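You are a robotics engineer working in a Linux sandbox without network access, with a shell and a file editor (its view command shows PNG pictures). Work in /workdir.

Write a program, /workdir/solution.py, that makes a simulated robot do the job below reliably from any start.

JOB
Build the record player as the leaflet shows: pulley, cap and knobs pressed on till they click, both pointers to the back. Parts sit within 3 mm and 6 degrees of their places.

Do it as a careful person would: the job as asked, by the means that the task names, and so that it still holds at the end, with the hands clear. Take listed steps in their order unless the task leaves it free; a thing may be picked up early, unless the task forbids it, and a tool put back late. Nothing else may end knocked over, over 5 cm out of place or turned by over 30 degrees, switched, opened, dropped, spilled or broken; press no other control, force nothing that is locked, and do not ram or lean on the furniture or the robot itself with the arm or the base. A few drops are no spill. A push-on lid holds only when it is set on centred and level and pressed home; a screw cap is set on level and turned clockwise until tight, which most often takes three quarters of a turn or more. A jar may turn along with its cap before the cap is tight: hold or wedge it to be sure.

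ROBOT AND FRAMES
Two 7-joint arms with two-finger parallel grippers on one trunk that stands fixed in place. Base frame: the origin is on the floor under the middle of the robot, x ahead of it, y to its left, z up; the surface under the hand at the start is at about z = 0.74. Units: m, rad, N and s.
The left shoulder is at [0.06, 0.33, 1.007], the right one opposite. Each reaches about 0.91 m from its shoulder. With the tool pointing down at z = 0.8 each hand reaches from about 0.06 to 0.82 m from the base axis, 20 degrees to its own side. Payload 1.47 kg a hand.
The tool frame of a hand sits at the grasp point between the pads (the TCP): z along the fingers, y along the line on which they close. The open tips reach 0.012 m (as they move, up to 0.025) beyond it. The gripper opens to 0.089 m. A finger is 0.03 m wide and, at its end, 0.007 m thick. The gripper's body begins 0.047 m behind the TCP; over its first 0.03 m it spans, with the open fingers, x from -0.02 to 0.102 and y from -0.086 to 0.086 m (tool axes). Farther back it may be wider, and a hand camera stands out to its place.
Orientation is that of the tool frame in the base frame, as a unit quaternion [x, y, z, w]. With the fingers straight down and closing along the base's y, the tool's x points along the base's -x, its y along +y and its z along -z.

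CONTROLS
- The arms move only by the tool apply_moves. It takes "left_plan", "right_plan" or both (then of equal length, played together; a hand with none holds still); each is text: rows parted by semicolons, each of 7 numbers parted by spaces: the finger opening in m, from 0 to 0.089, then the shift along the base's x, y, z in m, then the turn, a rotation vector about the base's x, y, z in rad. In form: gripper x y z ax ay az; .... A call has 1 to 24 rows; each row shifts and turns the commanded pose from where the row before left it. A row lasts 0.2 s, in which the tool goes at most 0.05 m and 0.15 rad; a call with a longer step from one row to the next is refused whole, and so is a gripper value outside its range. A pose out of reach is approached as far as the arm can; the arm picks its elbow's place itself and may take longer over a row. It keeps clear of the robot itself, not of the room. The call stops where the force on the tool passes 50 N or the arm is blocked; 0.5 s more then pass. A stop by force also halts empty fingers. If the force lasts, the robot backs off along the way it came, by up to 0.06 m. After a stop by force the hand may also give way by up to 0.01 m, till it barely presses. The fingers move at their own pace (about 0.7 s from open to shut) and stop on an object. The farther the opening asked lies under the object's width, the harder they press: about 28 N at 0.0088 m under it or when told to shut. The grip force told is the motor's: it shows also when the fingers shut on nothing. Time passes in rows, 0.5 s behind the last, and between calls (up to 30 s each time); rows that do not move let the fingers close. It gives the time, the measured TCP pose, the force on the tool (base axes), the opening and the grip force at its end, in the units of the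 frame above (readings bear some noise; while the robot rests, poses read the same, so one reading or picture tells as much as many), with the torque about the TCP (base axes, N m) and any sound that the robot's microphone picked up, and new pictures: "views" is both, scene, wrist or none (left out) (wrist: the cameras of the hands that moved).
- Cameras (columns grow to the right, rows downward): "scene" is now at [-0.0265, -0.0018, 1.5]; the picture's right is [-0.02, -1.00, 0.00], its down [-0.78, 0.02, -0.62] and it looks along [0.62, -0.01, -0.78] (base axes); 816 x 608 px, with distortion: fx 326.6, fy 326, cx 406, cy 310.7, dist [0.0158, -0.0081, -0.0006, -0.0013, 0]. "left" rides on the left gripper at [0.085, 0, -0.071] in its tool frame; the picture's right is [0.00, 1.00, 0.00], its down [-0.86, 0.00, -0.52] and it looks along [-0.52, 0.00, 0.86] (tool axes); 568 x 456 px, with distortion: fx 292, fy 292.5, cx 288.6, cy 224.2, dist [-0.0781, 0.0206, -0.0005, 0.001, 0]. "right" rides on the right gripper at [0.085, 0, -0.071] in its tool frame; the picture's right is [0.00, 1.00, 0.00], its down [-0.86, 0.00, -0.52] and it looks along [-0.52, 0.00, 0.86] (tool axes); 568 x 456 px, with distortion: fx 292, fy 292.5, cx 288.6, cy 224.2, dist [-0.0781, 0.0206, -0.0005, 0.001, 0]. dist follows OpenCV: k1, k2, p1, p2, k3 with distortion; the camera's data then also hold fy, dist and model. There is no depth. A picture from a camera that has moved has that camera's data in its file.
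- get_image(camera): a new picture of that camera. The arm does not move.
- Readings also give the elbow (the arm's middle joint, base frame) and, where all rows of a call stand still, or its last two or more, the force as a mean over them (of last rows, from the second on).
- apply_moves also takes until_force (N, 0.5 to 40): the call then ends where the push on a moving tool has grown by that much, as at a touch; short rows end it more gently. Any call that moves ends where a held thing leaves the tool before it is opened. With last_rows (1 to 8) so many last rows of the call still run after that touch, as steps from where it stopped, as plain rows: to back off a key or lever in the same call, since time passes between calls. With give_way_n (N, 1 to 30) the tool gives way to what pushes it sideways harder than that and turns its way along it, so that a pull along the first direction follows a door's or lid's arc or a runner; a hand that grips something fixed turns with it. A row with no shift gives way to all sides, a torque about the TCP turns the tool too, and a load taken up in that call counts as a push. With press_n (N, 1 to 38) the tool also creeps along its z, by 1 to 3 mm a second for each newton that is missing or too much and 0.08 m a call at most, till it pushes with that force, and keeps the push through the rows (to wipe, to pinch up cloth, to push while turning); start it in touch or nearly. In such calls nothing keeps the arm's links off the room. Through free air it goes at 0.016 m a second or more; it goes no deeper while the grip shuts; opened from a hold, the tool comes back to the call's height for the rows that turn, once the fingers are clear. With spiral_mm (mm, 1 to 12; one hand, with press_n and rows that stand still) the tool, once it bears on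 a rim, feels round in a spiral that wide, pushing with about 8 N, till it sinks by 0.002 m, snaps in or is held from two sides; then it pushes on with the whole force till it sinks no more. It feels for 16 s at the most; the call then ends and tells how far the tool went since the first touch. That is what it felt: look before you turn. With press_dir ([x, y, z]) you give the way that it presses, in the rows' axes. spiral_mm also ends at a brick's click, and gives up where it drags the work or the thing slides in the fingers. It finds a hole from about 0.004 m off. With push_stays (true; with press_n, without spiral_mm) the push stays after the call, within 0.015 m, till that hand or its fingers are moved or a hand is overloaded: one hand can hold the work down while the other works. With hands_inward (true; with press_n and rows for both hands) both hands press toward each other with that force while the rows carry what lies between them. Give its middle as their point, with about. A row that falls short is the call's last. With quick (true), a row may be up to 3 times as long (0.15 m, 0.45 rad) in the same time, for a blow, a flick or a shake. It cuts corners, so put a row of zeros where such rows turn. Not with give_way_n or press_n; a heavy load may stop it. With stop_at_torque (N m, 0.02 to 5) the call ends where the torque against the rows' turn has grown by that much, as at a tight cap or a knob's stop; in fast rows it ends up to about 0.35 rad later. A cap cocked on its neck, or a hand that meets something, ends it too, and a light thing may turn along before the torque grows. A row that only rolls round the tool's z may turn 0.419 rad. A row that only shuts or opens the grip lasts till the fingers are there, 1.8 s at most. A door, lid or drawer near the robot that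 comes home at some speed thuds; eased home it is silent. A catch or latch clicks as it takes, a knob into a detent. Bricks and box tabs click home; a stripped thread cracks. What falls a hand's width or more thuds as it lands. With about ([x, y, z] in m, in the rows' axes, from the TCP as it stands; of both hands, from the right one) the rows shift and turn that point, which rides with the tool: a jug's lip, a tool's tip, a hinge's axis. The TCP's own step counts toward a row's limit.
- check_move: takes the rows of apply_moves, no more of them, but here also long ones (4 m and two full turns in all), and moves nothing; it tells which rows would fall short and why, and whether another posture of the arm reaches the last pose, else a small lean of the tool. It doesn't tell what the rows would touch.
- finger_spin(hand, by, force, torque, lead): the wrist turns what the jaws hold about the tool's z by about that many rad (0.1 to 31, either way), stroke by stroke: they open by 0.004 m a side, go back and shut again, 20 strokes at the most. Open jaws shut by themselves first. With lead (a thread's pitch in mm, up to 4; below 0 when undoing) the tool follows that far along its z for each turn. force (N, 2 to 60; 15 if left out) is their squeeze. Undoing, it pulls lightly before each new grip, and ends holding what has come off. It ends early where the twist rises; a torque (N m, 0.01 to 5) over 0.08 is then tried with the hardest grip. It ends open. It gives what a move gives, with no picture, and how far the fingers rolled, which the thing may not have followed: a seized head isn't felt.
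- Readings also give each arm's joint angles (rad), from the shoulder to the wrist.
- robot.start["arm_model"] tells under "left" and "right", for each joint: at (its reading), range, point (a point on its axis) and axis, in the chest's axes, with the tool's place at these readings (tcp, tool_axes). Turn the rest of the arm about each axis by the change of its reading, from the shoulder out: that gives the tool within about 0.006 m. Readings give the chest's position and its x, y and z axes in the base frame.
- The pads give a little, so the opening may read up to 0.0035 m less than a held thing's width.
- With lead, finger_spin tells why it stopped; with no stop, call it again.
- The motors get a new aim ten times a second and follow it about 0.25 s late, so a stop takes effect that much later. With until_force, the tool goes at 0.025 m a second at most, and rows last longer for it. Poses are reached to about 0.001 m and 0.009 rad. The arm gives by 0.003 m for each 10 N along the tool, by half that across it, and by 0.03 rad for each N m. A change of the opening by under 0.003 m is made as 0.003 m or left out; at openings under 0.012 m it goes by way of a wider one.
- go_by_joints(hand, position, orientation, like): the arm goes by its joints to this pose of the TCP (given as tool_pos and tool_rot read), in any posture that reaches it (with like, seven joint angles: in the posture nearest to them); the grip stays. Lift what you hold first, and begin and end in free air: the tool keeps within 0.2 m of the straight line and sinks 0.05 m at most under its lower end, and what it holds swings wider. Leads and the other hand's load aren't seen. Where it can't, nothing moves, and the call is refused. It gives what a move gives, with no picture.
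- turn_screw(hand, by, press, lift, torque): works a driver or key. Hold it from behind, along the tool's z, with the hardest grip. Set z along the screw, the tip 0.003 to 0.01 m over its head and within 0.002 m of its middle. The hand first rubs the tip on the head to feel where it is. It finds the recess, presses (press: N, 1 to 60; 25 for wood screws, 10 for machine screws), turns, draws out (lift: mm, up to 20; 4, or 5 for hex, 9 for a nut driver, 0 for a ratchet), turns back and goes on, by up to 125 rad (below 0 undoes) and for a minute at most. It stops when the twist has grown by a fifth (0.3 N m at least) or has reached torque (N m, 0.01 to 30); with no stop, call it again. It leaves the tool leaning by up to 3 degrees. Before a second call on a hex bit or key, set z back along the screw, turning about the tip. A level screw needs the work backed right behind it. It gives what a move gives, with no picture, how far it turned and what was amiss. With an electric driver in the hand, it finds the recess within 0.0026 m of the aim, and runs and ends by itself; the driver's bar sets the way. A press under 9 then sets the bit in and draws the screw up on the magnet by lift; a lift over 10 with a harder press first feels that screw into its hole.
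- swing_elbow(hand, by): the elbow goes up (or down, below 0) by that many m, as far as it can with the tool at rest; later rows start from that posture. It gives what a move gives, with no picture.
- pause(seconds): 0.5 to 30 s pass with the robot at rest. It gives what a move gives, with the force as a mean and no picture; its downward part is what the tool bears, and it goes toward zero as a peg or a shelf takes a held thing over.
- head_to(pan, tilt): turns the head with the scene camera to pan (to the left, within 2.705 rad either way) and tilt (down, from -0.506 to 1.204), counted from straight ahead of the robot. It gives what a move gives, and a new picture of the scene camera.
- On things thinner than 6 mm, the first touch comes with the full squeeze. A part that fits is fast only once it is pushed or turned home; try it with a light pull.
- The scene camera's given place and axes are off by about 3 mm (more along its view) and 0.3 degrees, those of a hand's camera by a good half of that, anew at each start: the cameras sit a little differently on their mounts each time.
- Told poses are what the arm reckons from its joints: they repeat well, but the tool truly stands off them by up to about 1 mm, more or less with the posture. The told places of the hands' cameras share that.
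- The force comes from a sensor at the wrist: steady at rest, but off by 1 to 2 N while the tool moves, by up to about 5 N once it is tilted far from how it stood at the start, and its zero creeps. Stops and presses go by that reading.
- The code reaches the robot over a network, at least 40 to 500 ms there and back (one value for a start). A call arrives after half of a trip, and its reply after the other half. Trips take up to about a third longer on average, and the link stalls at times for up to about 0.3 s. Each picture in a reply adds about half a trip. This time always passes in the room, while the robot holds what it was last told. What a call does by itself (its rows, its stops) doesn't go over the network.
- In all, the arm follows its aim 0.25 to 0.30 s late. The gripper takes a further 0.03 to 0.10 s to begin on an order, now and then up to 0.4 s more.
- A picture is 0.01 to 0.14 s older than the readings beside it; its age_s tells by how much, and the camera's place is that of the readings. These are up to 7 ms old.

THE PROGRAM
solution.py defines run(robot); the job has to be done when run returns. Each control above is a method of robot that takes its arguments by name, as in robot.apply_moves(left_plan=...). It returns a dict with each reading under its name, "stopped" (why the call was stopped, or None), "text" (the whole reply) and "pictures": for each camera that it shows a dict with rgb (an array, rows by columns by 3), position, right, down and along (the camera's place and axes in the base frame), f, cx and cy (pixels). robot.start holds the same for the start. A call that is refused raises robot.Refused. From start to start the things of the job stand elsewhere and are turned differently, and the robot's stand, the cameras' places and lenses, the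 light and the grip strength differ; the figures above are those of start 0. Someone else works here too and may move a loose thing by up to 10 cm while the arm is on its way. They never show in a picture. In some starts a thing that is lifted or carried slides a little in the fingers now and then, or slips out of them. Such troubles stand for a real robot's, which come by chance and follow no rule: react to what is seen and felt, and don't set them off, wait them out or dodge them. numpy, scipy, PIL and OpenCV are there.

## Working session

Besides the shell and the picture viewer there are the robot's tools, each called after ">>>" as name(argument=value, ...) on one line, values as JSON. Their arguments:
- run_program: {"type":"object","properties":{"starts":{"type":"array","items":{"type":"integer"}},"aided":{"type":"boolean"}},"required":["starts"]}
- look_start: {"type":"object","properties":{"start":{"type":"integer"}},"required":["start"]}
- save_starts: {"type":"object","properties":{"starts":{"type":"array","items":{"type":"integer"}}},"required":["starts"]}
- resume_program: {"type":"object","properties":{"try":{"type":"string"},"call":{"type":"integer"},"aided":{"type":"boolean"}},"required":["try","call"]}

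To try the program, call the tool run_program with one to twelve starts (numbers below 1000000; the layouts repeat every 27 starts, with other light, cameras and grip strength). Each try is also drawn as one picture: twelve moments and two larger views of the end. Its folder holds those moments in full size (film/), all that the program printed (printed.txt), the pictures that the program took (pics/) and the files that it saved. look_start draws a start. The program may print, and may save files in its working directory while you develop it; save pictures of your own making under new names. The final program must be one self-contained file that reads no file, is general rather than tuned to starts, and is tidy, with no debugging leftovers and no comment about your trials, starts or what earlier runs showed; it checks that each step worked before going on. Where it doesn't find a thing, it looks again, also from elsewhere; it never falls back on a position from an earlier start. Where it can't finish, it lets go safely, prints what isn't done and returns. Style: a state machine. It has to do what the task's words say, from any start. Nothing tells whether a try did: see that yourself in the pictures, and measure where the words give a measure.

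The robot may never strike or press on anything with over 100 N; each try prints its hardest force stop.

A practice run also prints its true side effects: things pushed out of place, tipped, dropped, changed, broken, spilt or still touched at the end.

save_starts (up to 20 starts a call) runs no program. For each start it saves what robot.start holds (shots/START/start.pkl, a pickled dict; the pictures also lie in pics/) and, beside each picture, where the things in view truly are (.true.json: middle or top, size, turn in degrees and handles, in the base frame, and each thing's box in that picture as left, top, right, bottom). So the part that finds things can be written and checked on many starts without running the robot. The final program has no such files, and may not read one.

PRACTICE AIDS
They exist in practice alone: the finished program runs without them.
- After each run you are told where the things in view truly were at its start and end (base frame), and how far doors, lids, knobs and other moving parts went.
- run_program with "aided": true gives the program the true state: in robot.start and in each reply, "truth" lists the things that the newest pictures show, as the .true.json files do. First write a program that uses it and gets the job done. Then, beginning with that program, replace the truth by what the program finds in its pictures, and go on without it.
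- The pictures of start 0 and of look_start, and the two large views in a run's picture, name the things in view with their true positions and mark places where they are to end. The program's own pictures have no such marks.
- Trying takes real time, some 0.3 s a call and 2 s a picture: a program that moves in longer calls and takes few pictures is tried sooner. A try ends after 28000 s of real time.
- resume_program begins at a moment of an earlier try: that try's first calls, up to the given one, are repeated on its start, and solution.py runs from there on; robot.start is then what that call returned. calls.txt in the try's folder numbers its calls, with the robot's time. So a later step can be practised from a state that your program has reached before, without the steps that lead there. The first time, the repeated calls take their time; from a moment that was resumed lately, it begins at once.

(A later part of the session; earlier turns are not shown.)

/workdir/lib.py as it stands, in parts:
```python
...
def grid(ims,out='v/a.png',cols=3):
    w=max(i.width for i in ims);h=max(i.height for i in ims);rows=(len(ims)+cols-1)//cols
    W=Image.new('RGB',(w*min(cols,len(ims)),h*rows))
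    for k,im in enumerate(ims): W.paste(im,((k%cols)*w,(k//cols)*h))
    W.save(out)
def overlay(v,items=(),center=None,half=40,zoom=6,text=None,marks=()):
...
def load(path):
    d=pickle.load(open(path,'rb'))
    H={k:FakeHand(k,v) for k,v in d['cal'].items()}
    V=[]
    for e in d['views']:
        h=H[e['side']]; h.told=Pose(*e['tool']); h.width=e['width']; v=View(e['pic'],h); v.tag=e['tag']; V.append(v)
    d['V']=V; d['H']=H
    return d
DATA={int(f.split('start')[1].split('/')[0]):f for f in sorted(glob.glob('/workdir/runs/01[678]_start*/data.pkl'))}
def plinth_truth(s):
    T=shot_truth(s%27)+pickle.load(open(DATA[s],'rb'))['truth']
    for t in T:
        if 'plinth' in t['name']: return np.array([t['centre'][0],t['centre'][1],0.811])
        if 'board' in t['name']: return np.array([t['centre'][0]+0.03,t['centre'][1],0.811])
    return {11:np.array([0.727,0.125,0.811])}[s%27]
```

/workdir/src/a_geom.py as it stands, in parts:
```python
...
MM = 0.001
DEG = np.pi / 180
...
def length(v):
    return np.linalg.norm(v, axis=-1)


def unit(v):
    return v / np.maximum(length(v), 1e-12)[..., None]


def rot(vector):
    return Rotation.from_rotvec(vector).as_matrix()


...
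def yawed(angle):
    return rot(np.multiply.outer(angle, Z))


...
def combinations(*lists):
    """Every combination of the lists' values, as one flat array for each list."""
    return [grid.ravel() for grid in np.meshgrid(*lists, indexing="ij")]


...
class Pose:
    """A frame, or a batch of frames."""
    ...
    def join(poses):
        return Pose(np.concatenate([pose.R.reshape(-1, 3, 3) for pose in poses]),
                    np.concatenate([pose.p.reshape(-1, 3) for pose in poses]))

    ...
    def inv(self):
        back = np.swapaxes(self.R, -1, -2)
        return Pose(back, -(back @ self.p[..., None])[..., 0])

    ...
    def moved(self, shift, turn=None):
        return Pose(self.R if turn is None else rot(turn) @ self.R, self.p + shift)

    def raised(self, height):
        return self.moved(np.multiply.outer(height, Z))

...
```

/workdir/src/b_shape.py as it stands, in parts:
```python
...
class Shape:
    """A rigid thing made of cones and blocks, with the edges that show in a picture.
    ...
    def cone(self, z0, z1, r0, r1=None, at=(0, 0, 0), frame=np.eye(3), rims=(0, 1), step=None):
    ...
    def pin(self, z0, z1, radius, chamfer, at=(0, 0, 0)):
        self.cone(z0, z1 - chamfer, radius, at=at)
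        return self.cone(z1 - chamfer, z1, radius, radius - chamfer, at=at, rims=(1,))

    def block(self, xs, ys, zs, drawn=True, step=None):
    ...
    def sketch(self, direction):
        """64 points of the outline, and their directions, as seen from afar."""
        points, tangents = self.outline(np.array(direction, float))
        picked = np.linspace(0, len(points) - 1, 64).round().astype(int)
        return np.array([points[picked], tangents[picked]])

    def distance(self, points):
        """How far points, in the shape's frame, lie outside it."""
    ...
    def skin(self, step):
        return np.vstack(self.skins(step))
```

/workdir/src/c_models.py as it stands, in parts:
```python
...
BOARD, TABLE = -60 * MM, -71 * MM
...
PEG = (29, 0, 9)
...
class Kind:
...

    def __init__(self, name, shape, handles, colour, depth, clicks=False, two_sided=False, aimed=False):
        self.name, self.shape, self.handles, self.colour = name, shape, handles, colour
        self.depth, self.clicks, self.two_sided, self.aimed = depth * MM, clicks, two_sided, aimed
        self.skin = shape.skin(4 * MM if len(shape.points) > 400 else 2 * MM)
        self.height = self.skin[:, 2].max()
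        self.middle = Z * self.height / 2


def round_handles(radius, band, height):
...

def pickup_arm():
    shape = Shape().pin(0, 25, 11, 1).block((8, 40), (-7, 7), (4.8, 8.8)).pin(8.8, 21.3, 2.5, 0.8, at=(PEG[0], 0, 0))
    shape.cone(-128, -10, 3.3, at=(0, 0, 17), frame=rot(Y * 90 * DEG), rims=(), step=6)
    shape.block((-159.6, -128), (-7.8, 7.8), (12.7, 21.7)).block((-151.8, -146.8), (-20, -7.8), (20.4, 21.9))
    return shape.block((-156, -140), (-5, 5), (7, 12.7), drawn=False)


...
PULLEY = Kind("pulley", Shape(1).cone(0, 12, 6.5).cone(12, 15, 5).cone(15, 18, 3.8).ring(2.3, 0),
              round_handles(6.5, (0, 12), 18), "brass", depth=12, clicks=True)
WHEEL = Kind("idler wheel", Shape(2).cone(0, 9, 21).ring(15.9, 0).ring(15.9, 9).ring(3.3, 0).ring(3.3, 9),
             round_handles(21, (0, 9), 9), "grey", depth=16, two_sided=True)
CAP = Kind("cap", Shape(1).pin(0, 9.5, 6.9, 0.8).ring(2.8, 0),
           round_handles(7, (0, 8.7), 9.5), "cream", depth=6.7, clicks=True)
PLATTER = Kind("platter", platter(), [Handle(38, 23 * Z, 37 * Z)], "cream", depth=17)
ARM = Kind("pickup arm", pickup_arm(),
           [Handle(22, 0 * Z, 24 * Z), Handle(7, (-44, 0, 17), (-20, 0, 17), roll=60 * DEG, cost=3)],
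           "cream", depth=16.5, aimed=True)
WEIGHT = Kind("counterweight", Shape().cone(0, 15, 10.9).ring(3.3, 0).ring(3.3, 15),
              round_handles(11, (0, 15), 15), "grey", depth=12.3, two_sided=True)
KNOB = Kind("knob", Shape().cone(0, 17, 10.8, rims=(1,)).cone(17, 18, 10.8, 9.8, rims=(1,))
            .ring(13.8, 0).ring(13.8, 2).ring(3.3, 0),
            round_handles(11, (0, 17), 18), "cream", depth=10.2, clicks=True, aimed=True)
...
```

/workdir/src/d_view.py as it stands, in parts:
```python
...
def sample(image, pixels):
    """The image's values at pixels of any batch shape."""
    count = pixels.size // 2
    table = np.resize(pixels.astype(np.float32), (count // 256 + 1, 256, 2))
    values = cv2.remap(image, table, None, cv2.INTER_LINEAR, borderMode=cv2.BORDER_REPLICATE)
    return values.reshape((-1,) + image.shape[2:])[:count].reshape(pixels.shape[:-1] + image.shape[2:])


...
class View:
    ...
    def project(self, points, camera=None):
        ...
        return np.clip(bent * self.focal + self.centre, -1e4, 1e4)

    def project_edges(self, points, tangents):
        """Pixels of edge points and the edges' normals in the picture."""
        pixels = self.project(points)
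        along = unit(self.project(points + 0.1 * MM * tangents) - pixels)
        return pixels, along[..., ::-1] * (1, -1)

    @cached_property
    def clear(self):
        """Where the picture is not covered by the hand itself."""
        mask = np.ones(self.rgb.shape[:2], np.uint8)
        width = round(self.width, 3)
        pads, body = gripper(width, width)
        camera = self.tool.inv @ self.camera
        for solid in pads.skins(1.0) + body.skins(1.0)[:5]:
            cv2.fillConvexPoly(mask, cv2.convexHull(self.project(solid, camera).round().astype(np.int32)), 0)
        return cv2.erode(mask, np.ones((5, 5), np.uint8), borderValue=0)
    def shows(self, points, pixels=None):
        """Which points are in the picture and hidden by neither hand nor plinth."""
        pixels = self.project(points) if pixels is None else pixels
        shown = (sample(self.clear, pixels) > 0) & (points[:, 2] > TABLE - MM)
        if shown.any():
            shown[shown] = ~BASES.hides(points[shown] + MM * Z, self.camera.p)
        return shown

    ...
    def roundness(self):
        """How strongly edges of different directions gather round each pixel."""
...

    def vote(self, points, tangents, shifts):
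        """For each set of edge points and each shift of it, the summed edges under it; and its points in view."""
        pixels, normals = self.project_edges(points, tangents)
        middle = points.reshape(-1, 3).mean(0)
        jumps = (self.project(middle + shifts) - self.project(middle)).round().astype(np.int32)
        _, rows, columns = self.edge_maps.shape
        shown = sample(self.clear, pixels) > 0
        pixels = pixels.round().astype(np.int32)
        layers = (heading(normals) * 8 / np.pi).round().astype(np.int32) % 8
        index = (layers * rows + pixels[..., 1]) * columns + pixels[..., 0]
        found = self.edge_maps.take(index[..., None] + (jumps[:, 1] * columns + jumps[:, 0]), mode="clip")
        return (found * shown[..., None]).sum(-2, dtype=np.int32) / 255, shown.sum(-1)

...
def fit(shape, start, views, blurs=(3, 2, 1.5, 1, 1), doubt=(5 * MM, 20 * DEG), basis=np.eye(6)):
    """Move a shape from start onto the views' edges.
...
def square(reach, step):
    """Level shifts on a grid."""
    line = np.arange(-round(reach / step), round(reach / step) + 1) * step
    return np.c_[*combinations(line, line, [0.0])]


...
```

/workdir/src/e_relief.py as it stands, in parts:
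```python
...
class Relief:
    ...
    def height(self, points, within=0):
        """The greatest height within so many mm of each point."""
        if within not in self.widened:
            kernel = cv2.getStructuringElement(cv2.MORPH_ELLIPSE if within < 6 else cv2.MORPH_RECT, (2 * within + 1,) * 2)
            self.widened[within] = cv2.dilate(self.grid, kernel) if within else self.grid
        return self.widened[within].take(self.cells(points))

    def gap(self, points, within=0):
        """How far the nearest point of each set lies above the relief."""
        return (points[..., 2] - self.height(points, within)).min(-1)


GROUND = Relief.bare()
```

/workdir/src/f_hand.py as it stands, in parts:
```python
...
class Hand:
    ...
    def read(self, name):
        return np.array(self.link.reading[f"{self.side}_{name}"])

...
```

View /workdir/v/a.png

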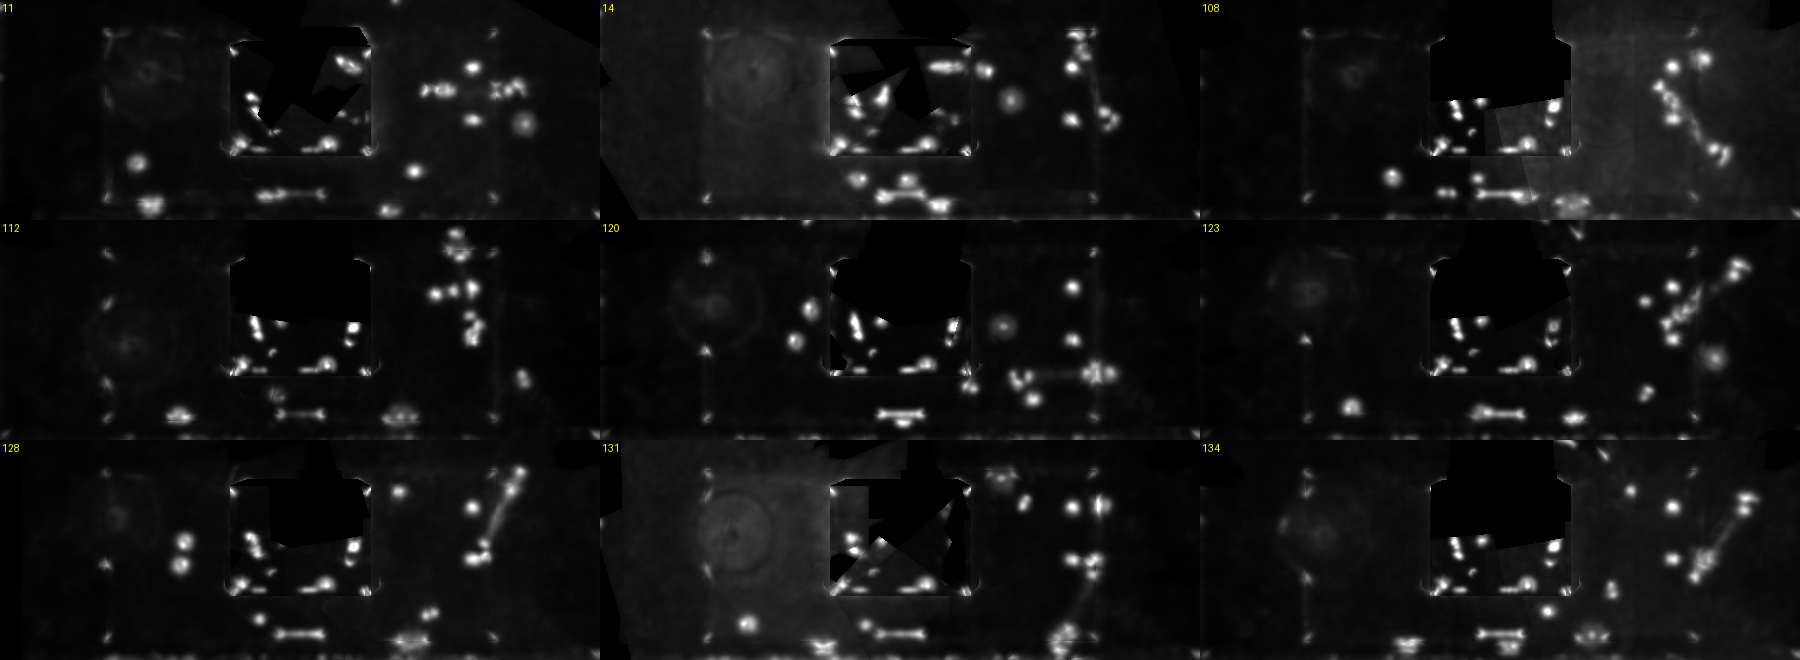

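```bash
cd /workdir && python3 - <<'EOF'
s=open('src/d_view.py').read()
a=s.index('    @cached_property\n    def roundness'); b=s.index('    def vote(self')
s=s[:a]+'''    def roundness(self, size):
        """How strongly edges of different directions gather within size of each pixel."""
        gx, gy = self.gradient
        tensor = np.dstack([(gx * gx).sum(2), (gx * gy).sum(2), (gy * gy).sum(2)])
        tensor *= (self.clear / (tensor[..., 0] + tensor[..., 2] + 0.07 ** 2))[..., None]
        spread = size * self.focal[0] / max(self.camera.p[2] - BOARD, 0.1)
        xx, xy, yy = np.moveaxis(cv2.GaussianBlur(tensor, (0, 0), spread), 2, 0)
        weaker = xx + yy - np.hypot(xx - yy, 2 * xy)
        return (weaker - np.median(weaker)) * np.float32(spread)

    def yellowness(self, points):
        """At those points that are in view and not too bright or dark to tell."""
        colours = sample(self.rgb, self.project(points[self.shows(points)])).astype(float)
        red, green, blue = colours[(colours.max(1) < 250) & (colours.max(1) > 40)].T + 5
        return np.log((red + green) / 2 / blue)

'''+s[b:]
open('src/d_view.py','w').write(s)
EOF
cat > src/g_find.py <<'EOF'


# ----------------------------------------------------------- finding parts

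class Part:
    """A part and where it is; merit tells how well the pictures bear that out."""

    def __init__(self, kind, pose, merit=0.0):
        self.kind, self.pose, self.merit = kind, pose, merit
        self.middle = pose(kind.middle)

    def runs_into(self, shape, pose):
        return shape.distance((pose.inv @ self.pose)(self.kind.skin)).min() < -2.5 * MM


@lru_cache(maxsize=None)
def stances(kind):
    """The ways in which a part may lie on level ground, with its middle over the origin."""
    if kind is ARM:
        yaw, roll = combinations(np.arange(0, 360, 10) * DEG, np.array([0, 45, -45, 90, -90, 180]) * DEG)
        turns = yawed(yaw) @ rot(np.outer(roll, X))
    else:
        tilts = {PLATTER: (), WHEEL: (22,), WEIGHT: (40, 90)}.get(kind, (40, 90, 180))
        yaw, tilt = combinations(np.arange(0, 360, 20) * DEG, np.array(tilts) * DEG)
        wanted = (tilt < np.pi) | (yaw == 0)
        turns = np.vstack([[np.eye(3)], (yawed(yaw) @ rot(np.outer(tilt, Y)))[wanted]])
    poses = Pose(turns, -turns @ kind.middle)
    return poses.raised(-poses(kind.core.skin(2 * MM))[..., 2].min(1))


def spots(views, area, size, ground):
    """Places in an area, given by its lowest and highest x and y, where the views show something compact."""
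    x, y = np.meshgrid(*(np.arange(low, high, 3 * MM) for low, high in area), indexing="ij")
    points = np.c_[x.ravel(), y.ravel(), 0 * x.ravel()]
    points[:, 2] = ground.height(points) + 1.6 * size
    total, weights = np.zeros(len(points)), np.full(len(points), 0.2)
    for view in views:
        pixels = view.project(points)
        weight = view.shows(points, pixels) * (0.32 / length(points - view.camera.p)) ** 4
        total, weights = total + weight * sample(view.roundness(size), pixels), weights + weight
    strength = (total / weights).reshape(x.shape)
    peaks = (strength == cv2.dilate(strength, np.ones((7, 7)))) & (strength > 0.5)
    return points[peaks.ravel()][np.argsort(-strength[peaks])]


def best_views(views, point, count=3):
    """The nearest views that show a point and the space round it."""
    around = point + square(8 * MM, 8 * MM)
    showing = [view for view in views if view.shows(around).mean() > 0.8]
    return sorted(showing, key=lambda view: length(view.camera.p - point))[:count]


def guesses(shape, poses, views, reach, count):
    """Those of the poses, shifted by up to reach, that have the most edges under them; and their shares."""
    step = max(0.005 * length(views[0].camera.p - poses.p[0]), reach / 9)
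    shifts, votes, shown = square(reach, step), 0, 0
    turned = Pose(poses.R)
    for view in views:
        directions = (4 * unit(poses.inv(view.camera.p))).round()
        sketches = np.array([shape.sketch(tuple(direction)) for direction in directions])
        more_votes, more_shown = view.vote(poses(sketches[:, 0]), turned(sketches[:, 1]), shifts)
        votes, shown = votes + more_votes, shown + more_shown
    shares = votes.max(1) / (shown + 8)
    return [(shares[k], poses[k].moved(shifts[votes[k].argmax()])) for k in np.argsort(-shares)[:count]]


def recognise(kind, spot, views, ground):
    """The best fit of a kind of part near a spot."""
    levels = np.unique(ground.height(spot + square(0.02, 0.01)))
    poses = Pose.join([stances(kind).moved((spot[0], spot[1], level)) for level in levels])
    found = []
    for share, pose in guesses(kind.core, poses, views, kind.reach, 3):
        if share > 0.3:
            part = refine(kind, pose, views, ground)
            part.vote = share
            found.append(part)
    return found


def refine(kind, pose, views, ground):
    if kind.core is not kind.shape:
        pose = fit(kind.core, pose, views, (2, 1.5, 1), (3 * MM, 10 * DEG))[0]
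        turns = Pose(rot(np.c_[*combinations([0], np.arange(-9, 10, 1.5) * DEG, np.arange(-8, 8.1, 1) * DEG)]))
        pose = guesses(kind.shape, pose @ turns, views, 1 * MM, 1)[0][1]
    pose, share, count = fit(kind.shape, pose, views, (2, 1.5, 1, 1), (3 * MM, 10 * DEG))
    part = Part(kind, pose, share)
    part.count = count / len(views)
    part.gap = ground.gap(pose(kind.skin))
    inner = pose(kind.middle + 0.75 * (kind.core.skin(2 * MM) - kind.middle))
    tints = np.concatenate([view.yellowness(inner) - view.hand.tint for view in views])
    part.tint = np.percentile(tints, (25, 50, 75)) if len(tints) > 10 else np.full(3, np.nan)
    return part
EOF
python3 - <<'EOF'
s=open('/workdir/src/c_models.py').read()
s=s.replace('''def __init__(self, name, shape, handles, colour, depth, clicks=False, two_sided=False, aimed=False):
        self.name, self.shape, self.handles, self.colour = name, shape, handles, colour
''','''def __init__(self, name, shape, handles, colour, depth, clicks=False, two_sided=False, aimed=False, core=None):
        self.name, self.shape, self.handles, self.colour = name, shape, handles, colour
        self.core = core or shape
''')
s=s.replace('''        self.middle = Z * self.height / 2
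''','''        self.middle = Z * self.height / 2
        self.reach = np.clip(1.1 * self.core.halves[0, 0], 10 * MM, 18 * MM)
''')
s=s.replace('''def pickup_arm():
    shape = Shape().pin(0, 25, 11, 1).block((8, 40), (-7, 7), (4.8, 8.8)).pin(8.8, 21.3, 2.5, 0.8, at=(PEG[0], 0, 0))
    shape.cone(-128, -10, 3.3, at=(0, 0, 17), frame=rot(Y * 90 * DEG), rims=(), step=6)
''','''def arm_hub(tube):
    """The pickup arm's hub and tail, and its tube up to so far from the hub."""
    shape = Shape().pin(0, 25, 11, 1).block((8, 40), (-7, 7), (4.8, 8.8)).pin(8.8, 21.3, 2.5, 0.8, at=(PEG[0], 0, 0))
    return shape.cone(-tube, -10, 3.3, at=(0, 0, 17), frame=rot(Y * 90 * DEG), rims=(), step=2.5)


def pickup_arm():
    shape = arm_hub(128)
''')
s=s.replace('"cream", depth=16.5, aimed=True)','"cream", depth=16.5, aimed=True, core=arm_hub(40))')
open('/workdir/src/c_models.py','w').write(s)
EOF
cat >> lib.py <<'EOF'
KN={'idler wheel':WHEEL,'platter':PLATTER,'pickup arm':ARM,'counterweight':WEIGHT,'motor pulley':PULLEY,'idler cap':CAP,'pointer knob':KNOB}
def truths(d,s):
    o=plinth_truth(s); return [(KN[t['name']],np.array(t['centre'])-o,t) for t in d['truth'] if t['name'] in KN]
def set_tints(d):
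    P=square(0.5,0.02); P[:,2]=GROUND.height(P); P=P[(P[:,2]<-0.01)&(P[:,0]>-0.23)]
    for h in d['H'].values(): h.tint=np.median(np.concatenate([v.yellowness(P) for v in d['V'] if v.hand is h and v.tag=='survey']))
EOF
cat > t8.py <<'EOF'
from lib import *
cv2.setNumThreads(1)
rows=[]
for s in list(DATA)[int(sys.argv[1])::2]:
    d=load(DATA[s]); set_tints(d); T=truths(d,s); V=[v for v in d['V'] if v.tag=='survey']; t0=time.time()
    area=((-0.232,0.2),(-0.58,0.58))
    small=spots(V,area,6*MM,GROUND); big=spots(V,area,14*MM,GROUND); t1=time.time()
    small=small[(np.abs(small[:,0])>0.115)|(np.abs(small[:,1])>0.145)]; big=big[(np.abs(big[:,0])>0.115)|(np.abs(big[:,1])>0.145)]
    for kind in KN.values():
        for sp in (big if kind is PLATTER else small):
            W=best_views(V,sp)
            if not W: continue
            for p in recognise(kind,sp,W,GROUND):
                c=p.pose(np.array([-0.06,0,0.0125])) if kind is ARM else p.middle
                e=min(length(c-t[1]) for t in T if t[0] is kind) if any(t[0] is kind for t in T) else 1
                rows.append(dict(s=s,kind=kind.name,err=e,R=p.pose.R.copy(),p=p.pose.p.copy(),share=p.merit,vote=p.vote,count=p.count,gap=p.gap,tint=p.tint,n=len(W),tilt=p.pose.tilt/DEG))
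    print(s,len(small),len(big),round(t1-t0,1),round(time.time()-t1,1),[round(h.tint,2) for h in d['H'].values()],flush=True)
pickle.dump(rows,open('rows%s.pkl'%sys.argv[1],'wb'))
EOF
export OMP_NUM_THREADS=1 OPENBLAS_NUM_THREADS=1; (python3 t8.py 0 > o0.txt 2>&1 &  python3 t8.py 1 > o1.txt 2>&1; wait); cat o0.txt o1.txt
```

```text
11 28 29 1.3 9.1 [np.float64(0.13), np.float64(0.05)]
108 31 30 1.0 11.7 [np.float64(0.14), np.float64(0.09)]
110 28 27 0.9 8.8 [np.float64(0.17), np.float64(0.18)]
112 32 31 0.9 9.2 [np.float64(0.18), np.float64(0.12)]
114 26 25 0.9 11.9 [np.float64(0.16), np.float64(0.04)]
116 30 28 1.3 11.8 [np.float64(0.23), np.float64(0.14)]
118 29 25 0.9 9.1 [np.float64(0.22), np.float64(0.18)]
123 32 30 1.0 9.0 [np.float64(0.15), np.float64(0.12)]
125 34 26 0.9 10.0 [np.float64(0.14), np.float64(0.13)]
127 25 25 0.9 10.4 [np.float64(0.19), np.float64(0.16)]
129 26 23 1.0 9.8 [np.float64(0.23), np.float64(0.18)]
131 35 32 0.9 10.5 [np.float64(0.15), np.float64(0.1)]
133 29 28 0.9 8.6 [np.float64(0.12), np.float64(0.17)]
14 22 35 1.1 8.7 [np.float64(0.12), np.float64(0.11)]
109 31 29 1.0 11.6 [np.float64(0.16), np.float64(0.14)]
111 29 24 0.9 9.3 [np.float64(0.22), np.float64(0.16)]
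113 25 27 0.9 8.1 [np.float64(0.11), np.float64(0.08)]
115 36 30 0.9 11.7 [np.float64(0.2), np.float64(0.11)]
117 23 26 0.9 10.0 [np.float64(0.16), np.float64(0.07)]
120 33 32 1.4 11.6 [np.float64(0.21), np.float64(0.15)]
124 33 29 1.1 10.0 [np.float64(0.11), np.float64(0.08)]
126 33 31 1.3 8.6 [np.float64(0.08), np.float64(0.14)]
128 31 29 0.9 9.3 [np.float64(0.18), np.float64(0.13)]
130 24 26 1.0 10.0 [np.float64(0.2), np.float64(0.22)]
132 37 25 1.1 12.0 [np.float64(0.17), np.float64(0.17)]
134 34 29 0.9 10.4 [np.float64(0.06), np.float64(0.06)]
```

```bash
cd /workdir && cat > t9.py <<'EOF'
from lib import *
rows=pickle.load(open('rows0.pkl','rb'))+pickle.load(open('rows1.pkl','rb'))
for kind in KN.values():
    print('==',kind.name); G=[];B=[]
    for s in DATA:
        R=[r for r in rows if r['s']==s and r['kind']==kind.name]
        thr=0.02 if kind is ARM else 0.004
        good=sorted([r for r in R if r['err']<thr],key=lambda r:-r['share']); bad=sorted([r for r in R if r['err']>=thr+0.004],key=lambda r:-r['share'])
        f=lambda r:'sh %.2f v %.2f e %5.1f tilt %3.0f gap %4.1f n%d c%3d tint %s'%(r['share'],r['vote'],r['err']*1e3,r['tilt'],r['gap']*1e3,r['n'],r['count'],r['tint'].round(2))
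        if good: G.append(good[0])
        else: print(' MISSING',s)
        if bad: B.append(bad[0])
        if good and bad and bad[0]['share']>good[0]['share']-0.05: print(' ',s,f(good[0]),' | ',f(bad[0]))
    for k in('share','vote','err','gap'): print('  ',k,np.percentile([r[k] for r in G],(0,10,50,90,100)),np.percentile([r[k] for r in B],(0,50,100)) if B else '')
    print('   tint',np.nanpercentile([r['tint'] for r in G],(0,10,50,90,100),axis=0).T.round(2).tolist())
EOF
python3 t9.py
```

```text
== idler wheel
 MISSING 117
 MISSING 124
  125 sh 0.54 v 0.43 e   1.4 tilt   4 gap -1.2 n2 c 93 tint [-0.02 -0.    0.  ]  |  sh 0.84 v 0.72 e  12.5 tilt   9 gap  8.8 n1 c155 tint [-0.02 -0.    0.  ]
 MISSING 128
 MISSING 129
  131 sh 0.44 v 0.47 e   3.8 tilt  18 gap -7.5 n1 c157 tint [-0.02 -0.02  0.01]  |  sh 0.78 v 0.74 e  11.8 tilt   8 gap  8.0 n1 c162 tint [-0.02 -0.02 -0.01]
 MISSING 133
   share [0.4365 0.5404 0.6975 0.7491 0.7564] [0.2001 0.3483 0.8576]
   vote [0.4331 0.5346 0.7288 0.8181 0.8685] [0.3003 0.4434 0.8196]
   err [0.001  0.0016 0.0024 0.0038 0.0038] [0.0081 0.0115 0.5295]
   gap [-0.0075 -0.0012  0.0004  0.0017  0.0026] [-0.0382  0.0003  0.0523]
   tint [[-0.16, -0.1, -0.02, 0.08, 0.08], [-0.15, -0.03, 0.01, 0.09, 0.1], [-0.14, -0.01, 0.04, 0.11, 0.12]]
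== platter
   share [0.6607 0.7114 0.7726 0.8153 0.8323] [0.2007 0.4072 0.4224]
   vote [0.6927 0.7191 0.7745 0.8013 0.834 ] [0.3371 0.5447 0.5589]
   err [0.0018 0.002  0.0022 0.0025 0.0028] [0.0086 0.009  0.5029]
   gap [-0.0033 -0.0028 -0.0024 -0.0021 -0.002 ] [-0.0729 -0.0102 -0.0086]
   tint [[0.02, 0.02, 0.03, 0.04, 0.06], [0.03, 0.04, 0.05, 0.06, 0.08], [0.04, 0.06, 0.06, 0.08, 0.09]]
== pickup arm
  129 sh 0.53 v 0.48 e   5.6 tilt  85 gap -1.9 n3 c362 tint [0.09 0.15 0.21]  |  sh 0.48 v 0.49 e 505.9 tilt 149 gap -78.5 n2 c186 tint [-0.14 -0.11 -0.06]
  133 sh 0.64 v 0.59 e   4.3 tilt   3 gap -0.0 n3 c349 tint [0.08 0.15 0.24]  |  sh 0.67 v 0.32 e 256.6 tilt  16 gap -215.9 n1 c 63 tint [0.36 0.37 0.38]
   share [0.5203 0.5383 0.6052 0.6388 0.6727] [0.3283 0.4369 0.6742]
   vote [0.4343 0.4843 0.5906 0.6855 0.7307] [0.3249 0.4928 0.5743]
   err [0.003  0.0041 0.0048 0.0059 0.0063] [0.1185 0.3558 0.5546]
   gap [-0.0023 -0.0008 -0.0004  0.0003  0.0011] [-0.2159 -0.0512 -0.0111]
   tint [[-0.13, -0.07, 0.07, 0.11, 0.12], [-0.09, 0.0, 0.13, 0.16, 0.18], [-0.03, 0.11, 0.17, 0.23, 0.25]]
== counterweight
  11 sh 0.73 v 0.75 e   0.7 tilt   1 gap -1.1 n3 c102 tint [-0.06 -0.03  0.03]  |  sh 0.73 v 0.71 e 254.3 tilt  90 gap  3.5 n2 c105 tint [-0.12 -0.11 -0.09]
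  14 sh 0.64 v 0.73 e   1.8 tilt  48 gap -1.7 n3 c105 tint [0.02 0.07 0.11]  |  sh 0.62 v 0.65 e 170.3 tilt   3 gap  2.3 n2 c103 tint [0.08 0.12 0.16]
  108 sh 0.68 v 0.72 e   2.6 tilt   2 gap -1.5 n3 c 93 tint [-0.05 -0.03  0.03]  |  sh 0.76 v 0.80 e 475.8 tilt  88 gap  0.7 n2 c105 tint [0.03 0.09 0.1 ]
  109 sh 0.73 v 0.78 e   0.7 tilt   2 gap -0.2 n3 c104 tint [-0.06 -0.01  0.03]  |  sh 0.76 v 0.81 e 265.9 tilt  91 gap  3.9 n2 c 92 tint [0.02 0.06 0.08]
  110 sh 0.76 v 0.78 e   1.7 tilt   2 gap -0.8 n3 c 94 tint [-0.11 -0.09 -0.01]  |  sh 0.78 v 0.80 e 432.4 tilt  88 gap  0.5 n2 c106 tint [0.04 0.05 0.09]
  111 sh 0.71 v 0.76 e   2.2 tilt   3 gap -2.5 n3 c 78 tint [-0.04 -0.02  0.01]  |  sh 0.75 v 0.79 e 473.2 tilt  89 gap  2.2 n2 c100 tint [0.04 0.06 0.07]
  112 sh 0.75 v 0.82 e   0.9 tilt   4 gap -0.4 n2 c101 tint [-0.08 -0.02  0.01]  |  sh 0.71 v 0.73 e 379.8 tilt  92 gap  4.5 n2 c105 tint [-0.11 -0.1  -0.09]
 MISSING 113
  114 sh 0.78 v 0.86 e   0.6 tilt   1 gap -0.8 n3 c104 tint [-0.03  0.01  0.03]  |  sh 0.76 v 0.81 e 316.9 tilt  89 gap  2.4 n2 c100 tint [0.   0.03 0.12]
  115 sh 0.81 v 0.75 e   2.0 tilt   2 gap -2.4 n3 c 69 tint [-0.04 -0.01  0.01]  |  sh 0.78 v 0.56 e 469.8 tilt  83 gap  3.4 n1 c106 tint [-0.01  0.    0.02]
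  116 sh 0.74 v 0.81 e   0.7 tilt   0 gap -1.1 n3 c104 tint [-0.04 -0.02  0.01]  |  sh 0.75 v 0.78 e 273.6 tilt  89 gap  3.3 n2 c106 tint [-0.1  -0.08 -0.06]
  117 sh 0.78 v 0.84 e   1.2 tilt   2 gap -1.3 n2 c103 tint [-0.01  0.01  0.05]  |  sh 0.78 v 0.80 e 222.3 tilt  89 gap  1.7 n2 c106 tint [-0.04 -0.04 -0.02]
  118 sh 0.76 v 0.85 e   0.7 tilt   0 gap  0.1 n3 c 99 tint [-0.01  0.    0.05]  |  sh 0.72 v 0.78 e 244.7 tilt  89 gap  4.1 n2 c 93 tint [-0.11 -0.09 -0.05]
  120 sh 0.79 v 0.84 e   0.9 tilt   1 gap -0.8 n3 c104 tint [-0.01  0.02  0.03]  |  sh 0.78 v 0.79 e 289.9 tilt  90 gap  2.1 n2 c100 tint [-0.03  0.02  0.03]
  123 sh 0.75 v 0.78 e   1.7 tilt   1 gap -1.5 n2 c 95 tint [-0.01  0.    0.01]  |  sh 0.75 v 0.78 e 123.3 tilt  89 gap  3.6 n2 c105 tint [0.01 0.02 0.03]
  124 sh 0.67 v 0.76 e   1.2 tilt   2 gap -2.0 n2 c 79 tint [-0.05 -0.03 -0.01]  |  sh 0.74 v 0.72 e 294.8 tilt  91 gap  4.9 n2 c105 tint [-0.01  0.    0.01]
  126 sh 0.69 v 0.77 e   0.5 tilt   2 gap -1.1 n3 c104 tint [-0.11 -0.08 -0.  ]  |  sh 0.72 v 0.75 e 386.2 tilt  88 gap  1.5 n2 c105 tint [-0.08 -0.07  0.04]
  127 sh 0.73 v 0.66 e   3.6 tilt   3 gap -3.6 n3 c 77 tint [-0.1   0.    0.02]  |  sh 0.73 v 0.76 e  82.5 tilt  91 gap  1.0 n2 c105 tint [-0.15 -0.1   0.06]
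  128 sh 0.76 v 0.83 e   1.1 tilt   1 gap -1.1 n2 c 97 tint [-0.09 -0.06  0.01]  |  sh 0.76 v 0.79 e 333.1 tilt  89 gap  2.2 n2 c100 tint [0.02 0.06 0.07]
  129 sh 0.68 v 0.75 e   0.4 tilt   0 gap -0.2 n3 c102 tint [-0.03 -0.01  0.04]  |  sh 0.76 v 0.79 e 193.5 tilt  91 gap  3.2 n2 c105 tint [-0.13 -0.07 -0.03]
  130 sh 0.41 v 0.50 e   1.2 tilt  89 gap -0.0 n3 c105 tint [-0.03  0.04  0.08]  |  sh 0.76 v 0.80 e 449.8 tilt  91 gap  4.1 n2 c106 tint [-0.08 -0.06 -0.02]
 MISSING 131
  132 sh 0.39 v 0.53 e   2.6 tilt  90 gap -2.8 n2 c 97 tint [-0.09 -0.04 -0.01]  |  sh 0.75 v 0.77 e  41.0 tilt  91 gap  5.2 n2 c105 tint [-0.07 -0.04  0.01]
  133 sh 0.78 v 0.82 e   1.0 tilt   1 gap  0.2 n3 c 99 tint [-0.03  0.01  0.03]  |  sh 0.74 v 0.48 e 315.7 tilt  80 gap  1.9 n1 c105 tint [nan nan nan]
   share [0.394  0.6501 0.7438 0.7958 0.9524] [0.6189 0.75   0.7837]
   vote [0.4981 0.6783 0.7754 0.8389 0.8568] [0.482  0.7842 0.8144]
   err [0.0004 0.0006 0.0012 0.0026 0.0039] [0.041  0.2924 0.4758]
   gap [-0.0044 -0.0027 -0.0011 -0.0001  0.0002] [0.0005 0.0028 0.0052]
   tint [[-0.11, -0.1, -0.04, -0.01, 0.02], [-0.09, -0.06, -0.01, 0.02, 0.07], [-0.06, -0.01, 0.02, 0.05, 0.11]]
== pulley
 MISSING 11
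  14 sh 0.46 v 0.50 e   0.9 tilt  92 gap -0.4 n3 c139 tint [0.74 0.9  1.08]  |  sh 0.57 v 0.54 e 283.2 tilt  89 gap -11.4 n3 c 47 tint [-0.11 -0.06  0.01]
  108 sh 0.35 v 0.53 e   3.9 tilt  87 gap -1.6 n2 c173 tint [0.18 0.83 1.18]  |  sh 0.58 v 0.50 e  67.3 tilt 174 gap -3.1 n2 c104 tint [-0.01 -0.    0.01]
  109 sh 0.31 v 0.46 e   3.8 tilt  40 gap -3.2 n2 c170 tint [0.22 0.53 0.88]  |  sh 0.58 v 0.63 e 514.1 tilt  98 gap -12.7 n2 c 37 tint [-0.02  0.03  0.03]
  110 sh 0.29 v 0.42 e   3.1 tilt  85 gap -0.3 n2 c180 tint [0.17 0.4  0.89]  |  sh 0.60 v 0.66 e 120.1 tilt  96 gap -13.1 n2 c 31 tint [-0.    0.03  0.03]
  111 sh 0.24 v 0.45 e   3.2 tilt   2 gap -1.4 n3 c182 tint [0.28 0.64 1.01]  |  sh 0.51 v 0.60 e 146.5 tilt  92 gap  3.6 n2 c184 tint [0.04 0.07 0.09]
 MISSING 112
  113 sh 0.25 v 0.40 e   3.0 tilt   9 gap -3.1 n2 c169 tint [0.16 0.4  0.76]  |  sh 0.48 v 0.43 e 100.4 tilt  88 gap -0.9 n2 c184 tint [0.03 0.07 0.11]
  114 sh 0.42 v 0.49 e   1.6 tilt  92 gap  0.4 n3 c153 tint [0.48 0.9  1.08]  |  sh 0.56 v 0.57 e 413.1 tilt 176 gap -0.5 n2 c111 tint [-0.08 -0.06 -0.04]
  115 sh 0.39 v 0.49 e   0.6 tilt  91 gap -0.9 n3 c144 tint [0.42 0.92 1.19]  |  sh 0.54 v 0.46 e 105.6 tilt  89 gap -10.9 n1 c 20 tint [-0.06  0.06  0.08]
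  116 sh 0.40 v 0.52 e   0.9 tilt  90 gap -0.5 n3 c167 tint [0.29 0.76 1.05]  |  sh 0.79 v 0.68 e 219.8 tilt 165 gap  2.2 n1 c 99 tint [-0.14 -0.13 -0.12]
  117 sh 0.36 v 0.50 e   1.3 tilt  93 gap  0.3 n3 c163 tint [0.36 0.87 1.07]  |  sh 0.59 v 0.61 e 179.9 tilt  88 gap -1.6 n2 c219 tint [-0.04 -0.01  0.06]
  118 sh 0.31 v 0.42 e   1.0 tilt  91 gap  0.5 n3 c168 tint [0.36 0.85 1.08]  |  sh 0.53 v 0.54 e 185.8 tilt  89 gap -0.9 n2 c208 tint [-0.08 -0.01  0.11]
  120 sh 0.28 v 0.42 e   2.2 tilt  88 gap -0.5 n3 c163 tint [0.4  0.86 1.08]  |  sh 0.61 v 0.67 e 120.2 tilt  95 gap -13.5 n2 c 30 tint [nan nan nan]
  123 sh 0.31 v 0.40 e   1.8 tilt  88 gap -0.1 n3 c160 tint [0.41 0.81 1.03]  |  sh 0.64 v 0.60 e 298.1 tilt  88 gap -11.5 n2 c 34 tint [0.02 0.03 0.04]
  124 sh 0.30 v 0.52 e   4.0 tilt  84 gap  1.0 n1 c171 tint [0.29 0.48 0.75]  |  sh 0.59 v 0.58 e  70.3 tilt 167 gap -1.6 n2 c111 tint [-0.07 -0.05 -0.03]
 MISSING 125
 MISSING 126
  127 sh 0.49 v 0.58 e   1.8 tilt  84 gap -1.4 n2 c135 tint [0.73 0.93 1.03]  |  sh 0.51 v 0.47 e 211.1 tilt 175 gap -1.1 n3 c101 tint [-0.13  0.03  0.04]
  128 sh 0.40 v 0.49 e   0.8 tilt  92 gap  0.2 n3 c156 tint [0.66 0.94 1.14]  |  sh 0.54 v 0.52 e 341.8 tilt 176 gap  2.0 n2 c112 tint [-0.03 -0.02 -0.  ]
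  129 sh 0.32 v 0.47 e   0.7 tilt  90 gap  0.2 n3 c187 tint [0.22 0.63 1.  ]  |  sh 0.54 v 0.57 e  26.0 tilt  89 gap -1.6 n2 c205 tint [-0.14 -0.09  0.09]
  130 sh 0.40 v 0.50 e   3.2 tilt 169 gap -0.5 n1 c103 tint [0.68 1.07 1.3 ]  |  sh 0.63 v 0.62 e 281.1 tilt  98 gap -12.5 n2 c 32 tint [-0.08 -0.05  0.02]
  131 sh 0.39 v 0.46 e   0.7 tilt  90 gap  0.2 n2 c172 tint [0.75 0.93 1.1 ]  |  sh 0.54 v 0.39 e 578.9 tilt  99 gap -12.5 n2 c111 tint [-0.    0.04  0.23]
 MISSING 132
  133 sh 0.45 v 0.55 e   1.2 tilt  93 gap  0.3 n3 c170 tint [0.83 0.96 1.11]  |  sh 0.57 v 0.58 e 563.4 tilt  88 gap -1.3 n2 c210 tint [-0.11 -0.06  0.06]
  134 sh 0.35 v 0.46 e   1.5 tilt  89 gap -1.2 n2 c199 tint [0.32 0.67 0.93]  |  sh 0.56 v 0.62 e 245.7 tilt 103 gap -13.6 n2 c 25 tint [-0.04 -0.03 -0.01]
   share [0.2429 0.283  0.3526 0.4507 0.4916] [0.4772 0.5677 0.8001]
   vote [0.3978 0.4194 0.4874 0.5293 0.5806] [0.3894 0.5749 0.676 ]
   err [0.0006 0.0007 0.0016 0.0038 0.004 ] [0.0128 0.2155 0.5789]
   gap [-0.0032 -0.0016 -0.0004  0.0004  0.001 ] [-0.0136 -0.0024  0.0036]
   tint [[0.16, 0.18, 0.36, 0.74, 0.83], [0.4, 0.48, 0.85, 0.94, 1.07], [0.75, 0.88, 1.07, 1.18, 1.3]]
== cap
  110 sh 0.67 v 0.80 e   1.8 tilt   3 gap -1.1 n3 c125 tint [-0.05  0.    0.07]  |  sh 0.62 v 0.59 e 325.2 tilt  98 gap -12.4 n3 c 41 tint [0.02 0.04 0.07]
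 MISSING 116
  118 sh 0.71 v 0.79 e   0.1 tilt   6 gap -0.4 n3 c124 tint [-0.05  0.01  0.03]  |  sh 0.72 v 0.62 e 493.8 tilt  87 gap -10.3 n1 c 50 tint [0.   0.05 0.06]
 MISSING 120
 MISSING 126
  129 sh 0.67 v 0.75 e   0.8 tilt   8 gap -0.1 n3 c125 tint [-0.03  0.04  0.13]  |  sh 0.65 v 0.60 e 324.3 tilt  93 gap -11.0 n2 c 42 tint [-0.17 -0.14 -0.11]
  132 sh 0.65 v 0.78 e   0.6 tilt   8 gap -0.3 n3 c124 tint [-0.03  0.03  0.13]  |  sh 0.62 v 0.65 e 398.0 tilt  77 gap  0.7 n2 c120 tint [-0.1  -0.08 -0.02]
   share [0.6129 0.6605 0.7012 0.7498 0.7683] [0.5503 0.6095 0.7157]
   vote [0.6368 0.7342 0.7741 0.8075 0.8127] [0.3549 0.5869 0.6506]
   err [0.0001 0.0004 0.0009 0.0023 0.0029] [0.0371 0.3379 0.6017]
   gap [-0.0029 -0.0023 -0.0008  0.0001  0.0005] [-0.0671 -0.011   0.0044]
   tint [[-0.12, -0.11, -0.04, 0.03, 0.06], [-0.08, -0.05, 0.02, 0.06, 0.09], [-0.02, -0.01, 0.06, 0.12, 0.14]]
== knob
  11 sh 0.62 v 0.71 e   1.1 tilt   2 gap  0.6 n3 c191 tint [-0.01  0.11  0.24]  |  sh 0.57 v 0.71 e 285.8 tilt  89 gap -9.0 n2 c130 tint [-0.1  -0.09 -0.07]
  110 sh 0.57 v 0.59 e   0.8 tilt  86 gap -1.3 n2 c168 tint [0.05 0.14 0.19]  |  sh 0.66 v 0.80 e  34.2 tilt  92 gap  0.3 n2 c167 tint [0.04 0.06 0.09]
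  113 sh 0.54 v 0.46 e   0.8 tilt   1 gap -0.1 n3 c192 tint [-0.1  -0.04  0.1 ]  |  sh 0.70 v 0.60 e 369.2 tilt   3 gap -3.6 n1 c127 tint [-0.09 -0.09 -0.08]
  115 sh 0.70 v 0.76 e   0.7 tilt   2 gap -1.0 n3 c202 tint [0.04 0.06 0.21]  |  sh 0.77 v 0.61 e  10.8 tilt 178 gap -11.0 n1 c140 tint [-0.07 -0.06 -0.01]
  117 sh 0.67 v 0.73 e   1.1 tilt   2 gap  0.6 n2 c204 tint [-0.12 -0.11  0.01]  |  sh 0.68 v 0.74 e  27.1 tilt  93 gap -1.6 n2 c171 tint [-0.04 -0.02  0.03]
  123 sh 0.68 v 0.78 e   0.7 tilt   0 gap  0.5 n3 c191 tint [0.03 0.07 0.18]  |  sh 0.63 v 0.76 e  64.1 tilt  91 gap  2.2 n2 c177 tint [0.01 0.02 0.05]
  126 sh 0.71 v 0.80 e   1.1 tilt   2 gap  0.8 n2 c193 tint [0.05 0.1  0.12]  |  sh 0.73 v 0.63 e   9.4 tilt 165 gap -11.4 n1 c163 tint [-0.02 -0.01  0.  ]
  127 sh 0.57 v 0.57 e   1.0 tilt   1 gap  0.6 n3 c152 tint [-0.04  0.04  0.21]  |  sh 0.59 v 0.78 e  32.4 tilt  88 gap -10.0 n2 c121 tint [-0.14 -0.09  0.06]
  134 sh 0.64 v 0.73 e   0.8 tilt   1 gap -0.1 n2 c197 tint [0.02 0.08 0.13]  |  sh 0.73 v 0.55 e 105.2 tilt   3 gap -2.1 n1 c133 tint [-0.07 -0.06 -0.06]
   share [0.5433 0.5972 0.7059 0.7432 0.7591] [0.5245 0.6386 0.7737]
   vote [0.4591 0.634  0.7657 0.8036 0.8216] [0.5369 0.7397 0.806 ]
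   err [0.0001 0.0005 0.001  0.0014 0.0031] [0.0094 0.1054 0.6239]
   gap [-0.0013 -0.0002  0.0003  0.0011  0.0028] [-0.0156 -0.0028  0.0022]
   tint [[-0.12, -0.07, 0.02, 0.1, 0.14], [-0.11, 0.01, 0.1, 0.16, 0.19], [0.01, 0.09, 0.16, 0.24, 0.26]]
```

```bash
cd /workdir && cat > t10.py <<'EOF'
from lib import *
name=sys.argv[1]; kind=KN[name]; ims=[]; half=int(sys.argv[2])
for s in map(int,sys.argv[3:]):
    d=load(DATA[s]); set_tints(d); T=[t for t in truths(d,s) if t[0] is kind]
    V=[v for v in d['V'] if v.tag=='close '+name]
    t=T[0]; V=[v for v in V if v.shows(t[1][None])[0]][:2]
    if not V: continue
    F=sorted(recognise(kind,t[1],V,GROUND),key=lambda p:-p.merit)
    p=F[0] if F else None
    for v in V:
        ims.append(overlay(v,[(kind.shape,p.pose)] if p else [],center=t[1],half=half,zoom=150/half,text='%d tilt %d/%d sh %.2f gap %.1f'%(s,t[2]['tilt'],p.pose.tilt/DEG,p.merit,GROUND.gap(p.pose(kind.skin))*1e3) if p else str(s)))
grid(ims,'v/a.png',6)
EOF
python3 t10.py 'motor pulley' 28 11 14 108 109 110 112 125 126 132
```

```text
(no output)
```

View /workdir/v/a.png

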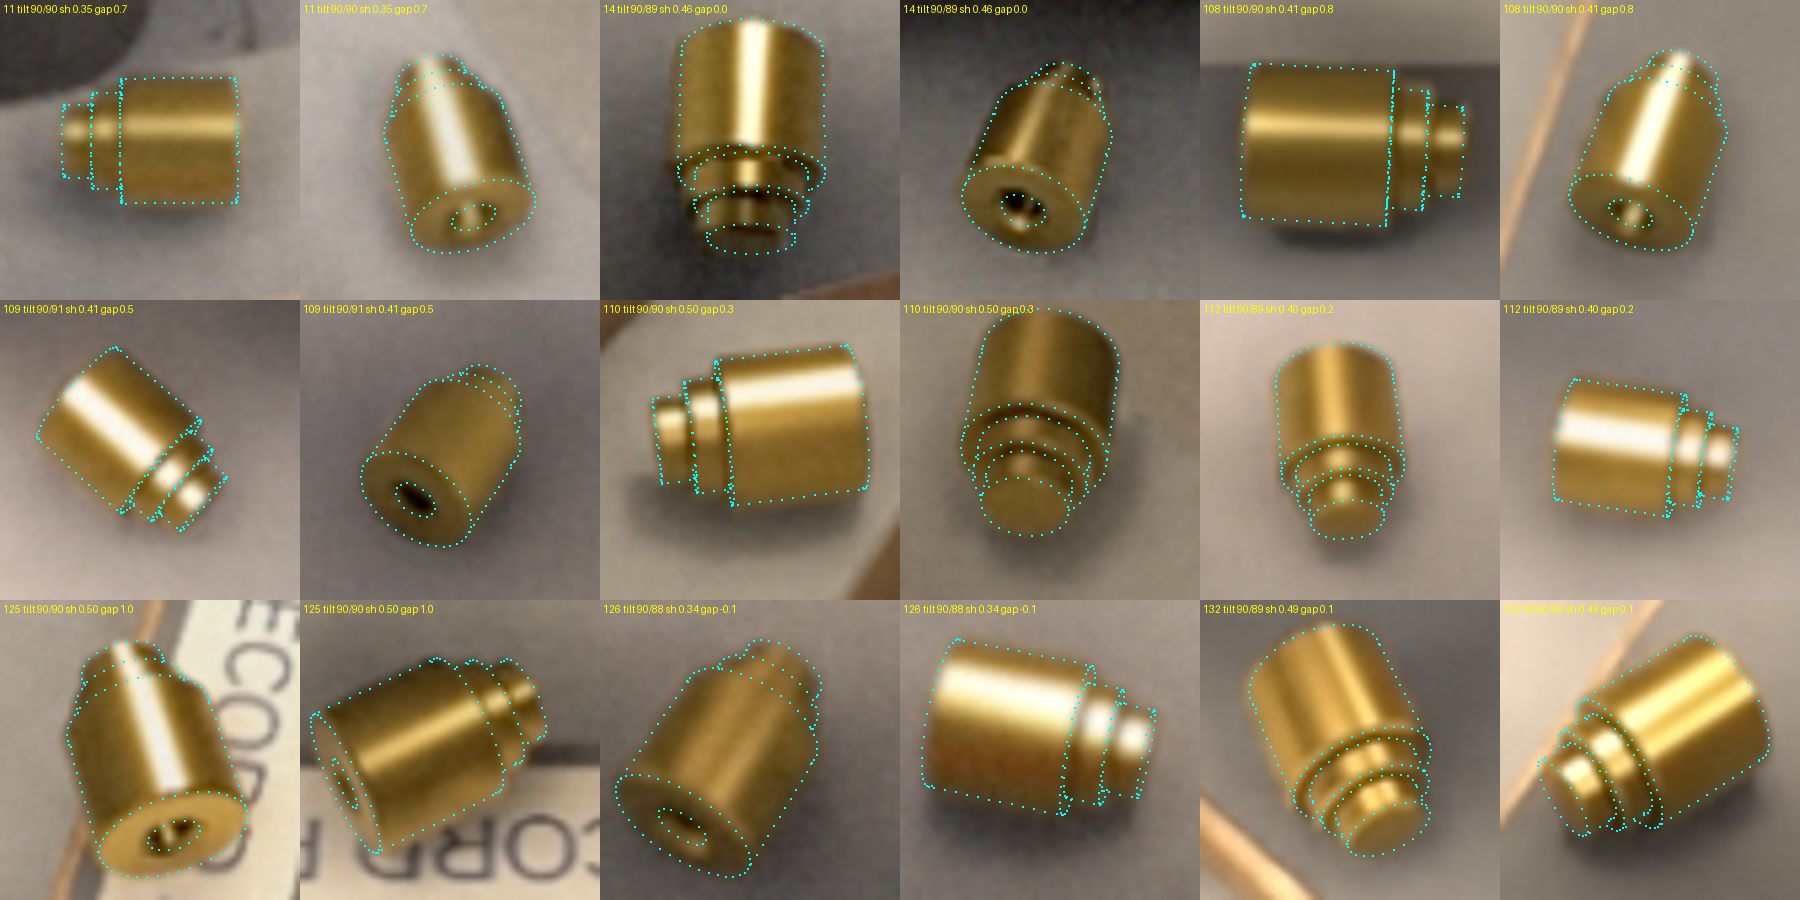

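```bash
cd /workdir && python3 t10.py 'idler wheel' 62 108 117 118 124 128 129 && cp v/a.png v/b.png && python3 t10.py 'counterweight' 36 14 113 130 131 132 127 && python3 - <<'EOF'
from PIL import Image
a,b=Image.open('/workdir/v/b.png'),Image.open('/workdir/v/a.png')
W=Image.new('RGB',(1800,a.height+b.height)); W.paste(a,(0,0)); W.paste(b,(0,a.height)); W.save('/workdir/v/a.png')
EOF
```

```text
(no output)
```

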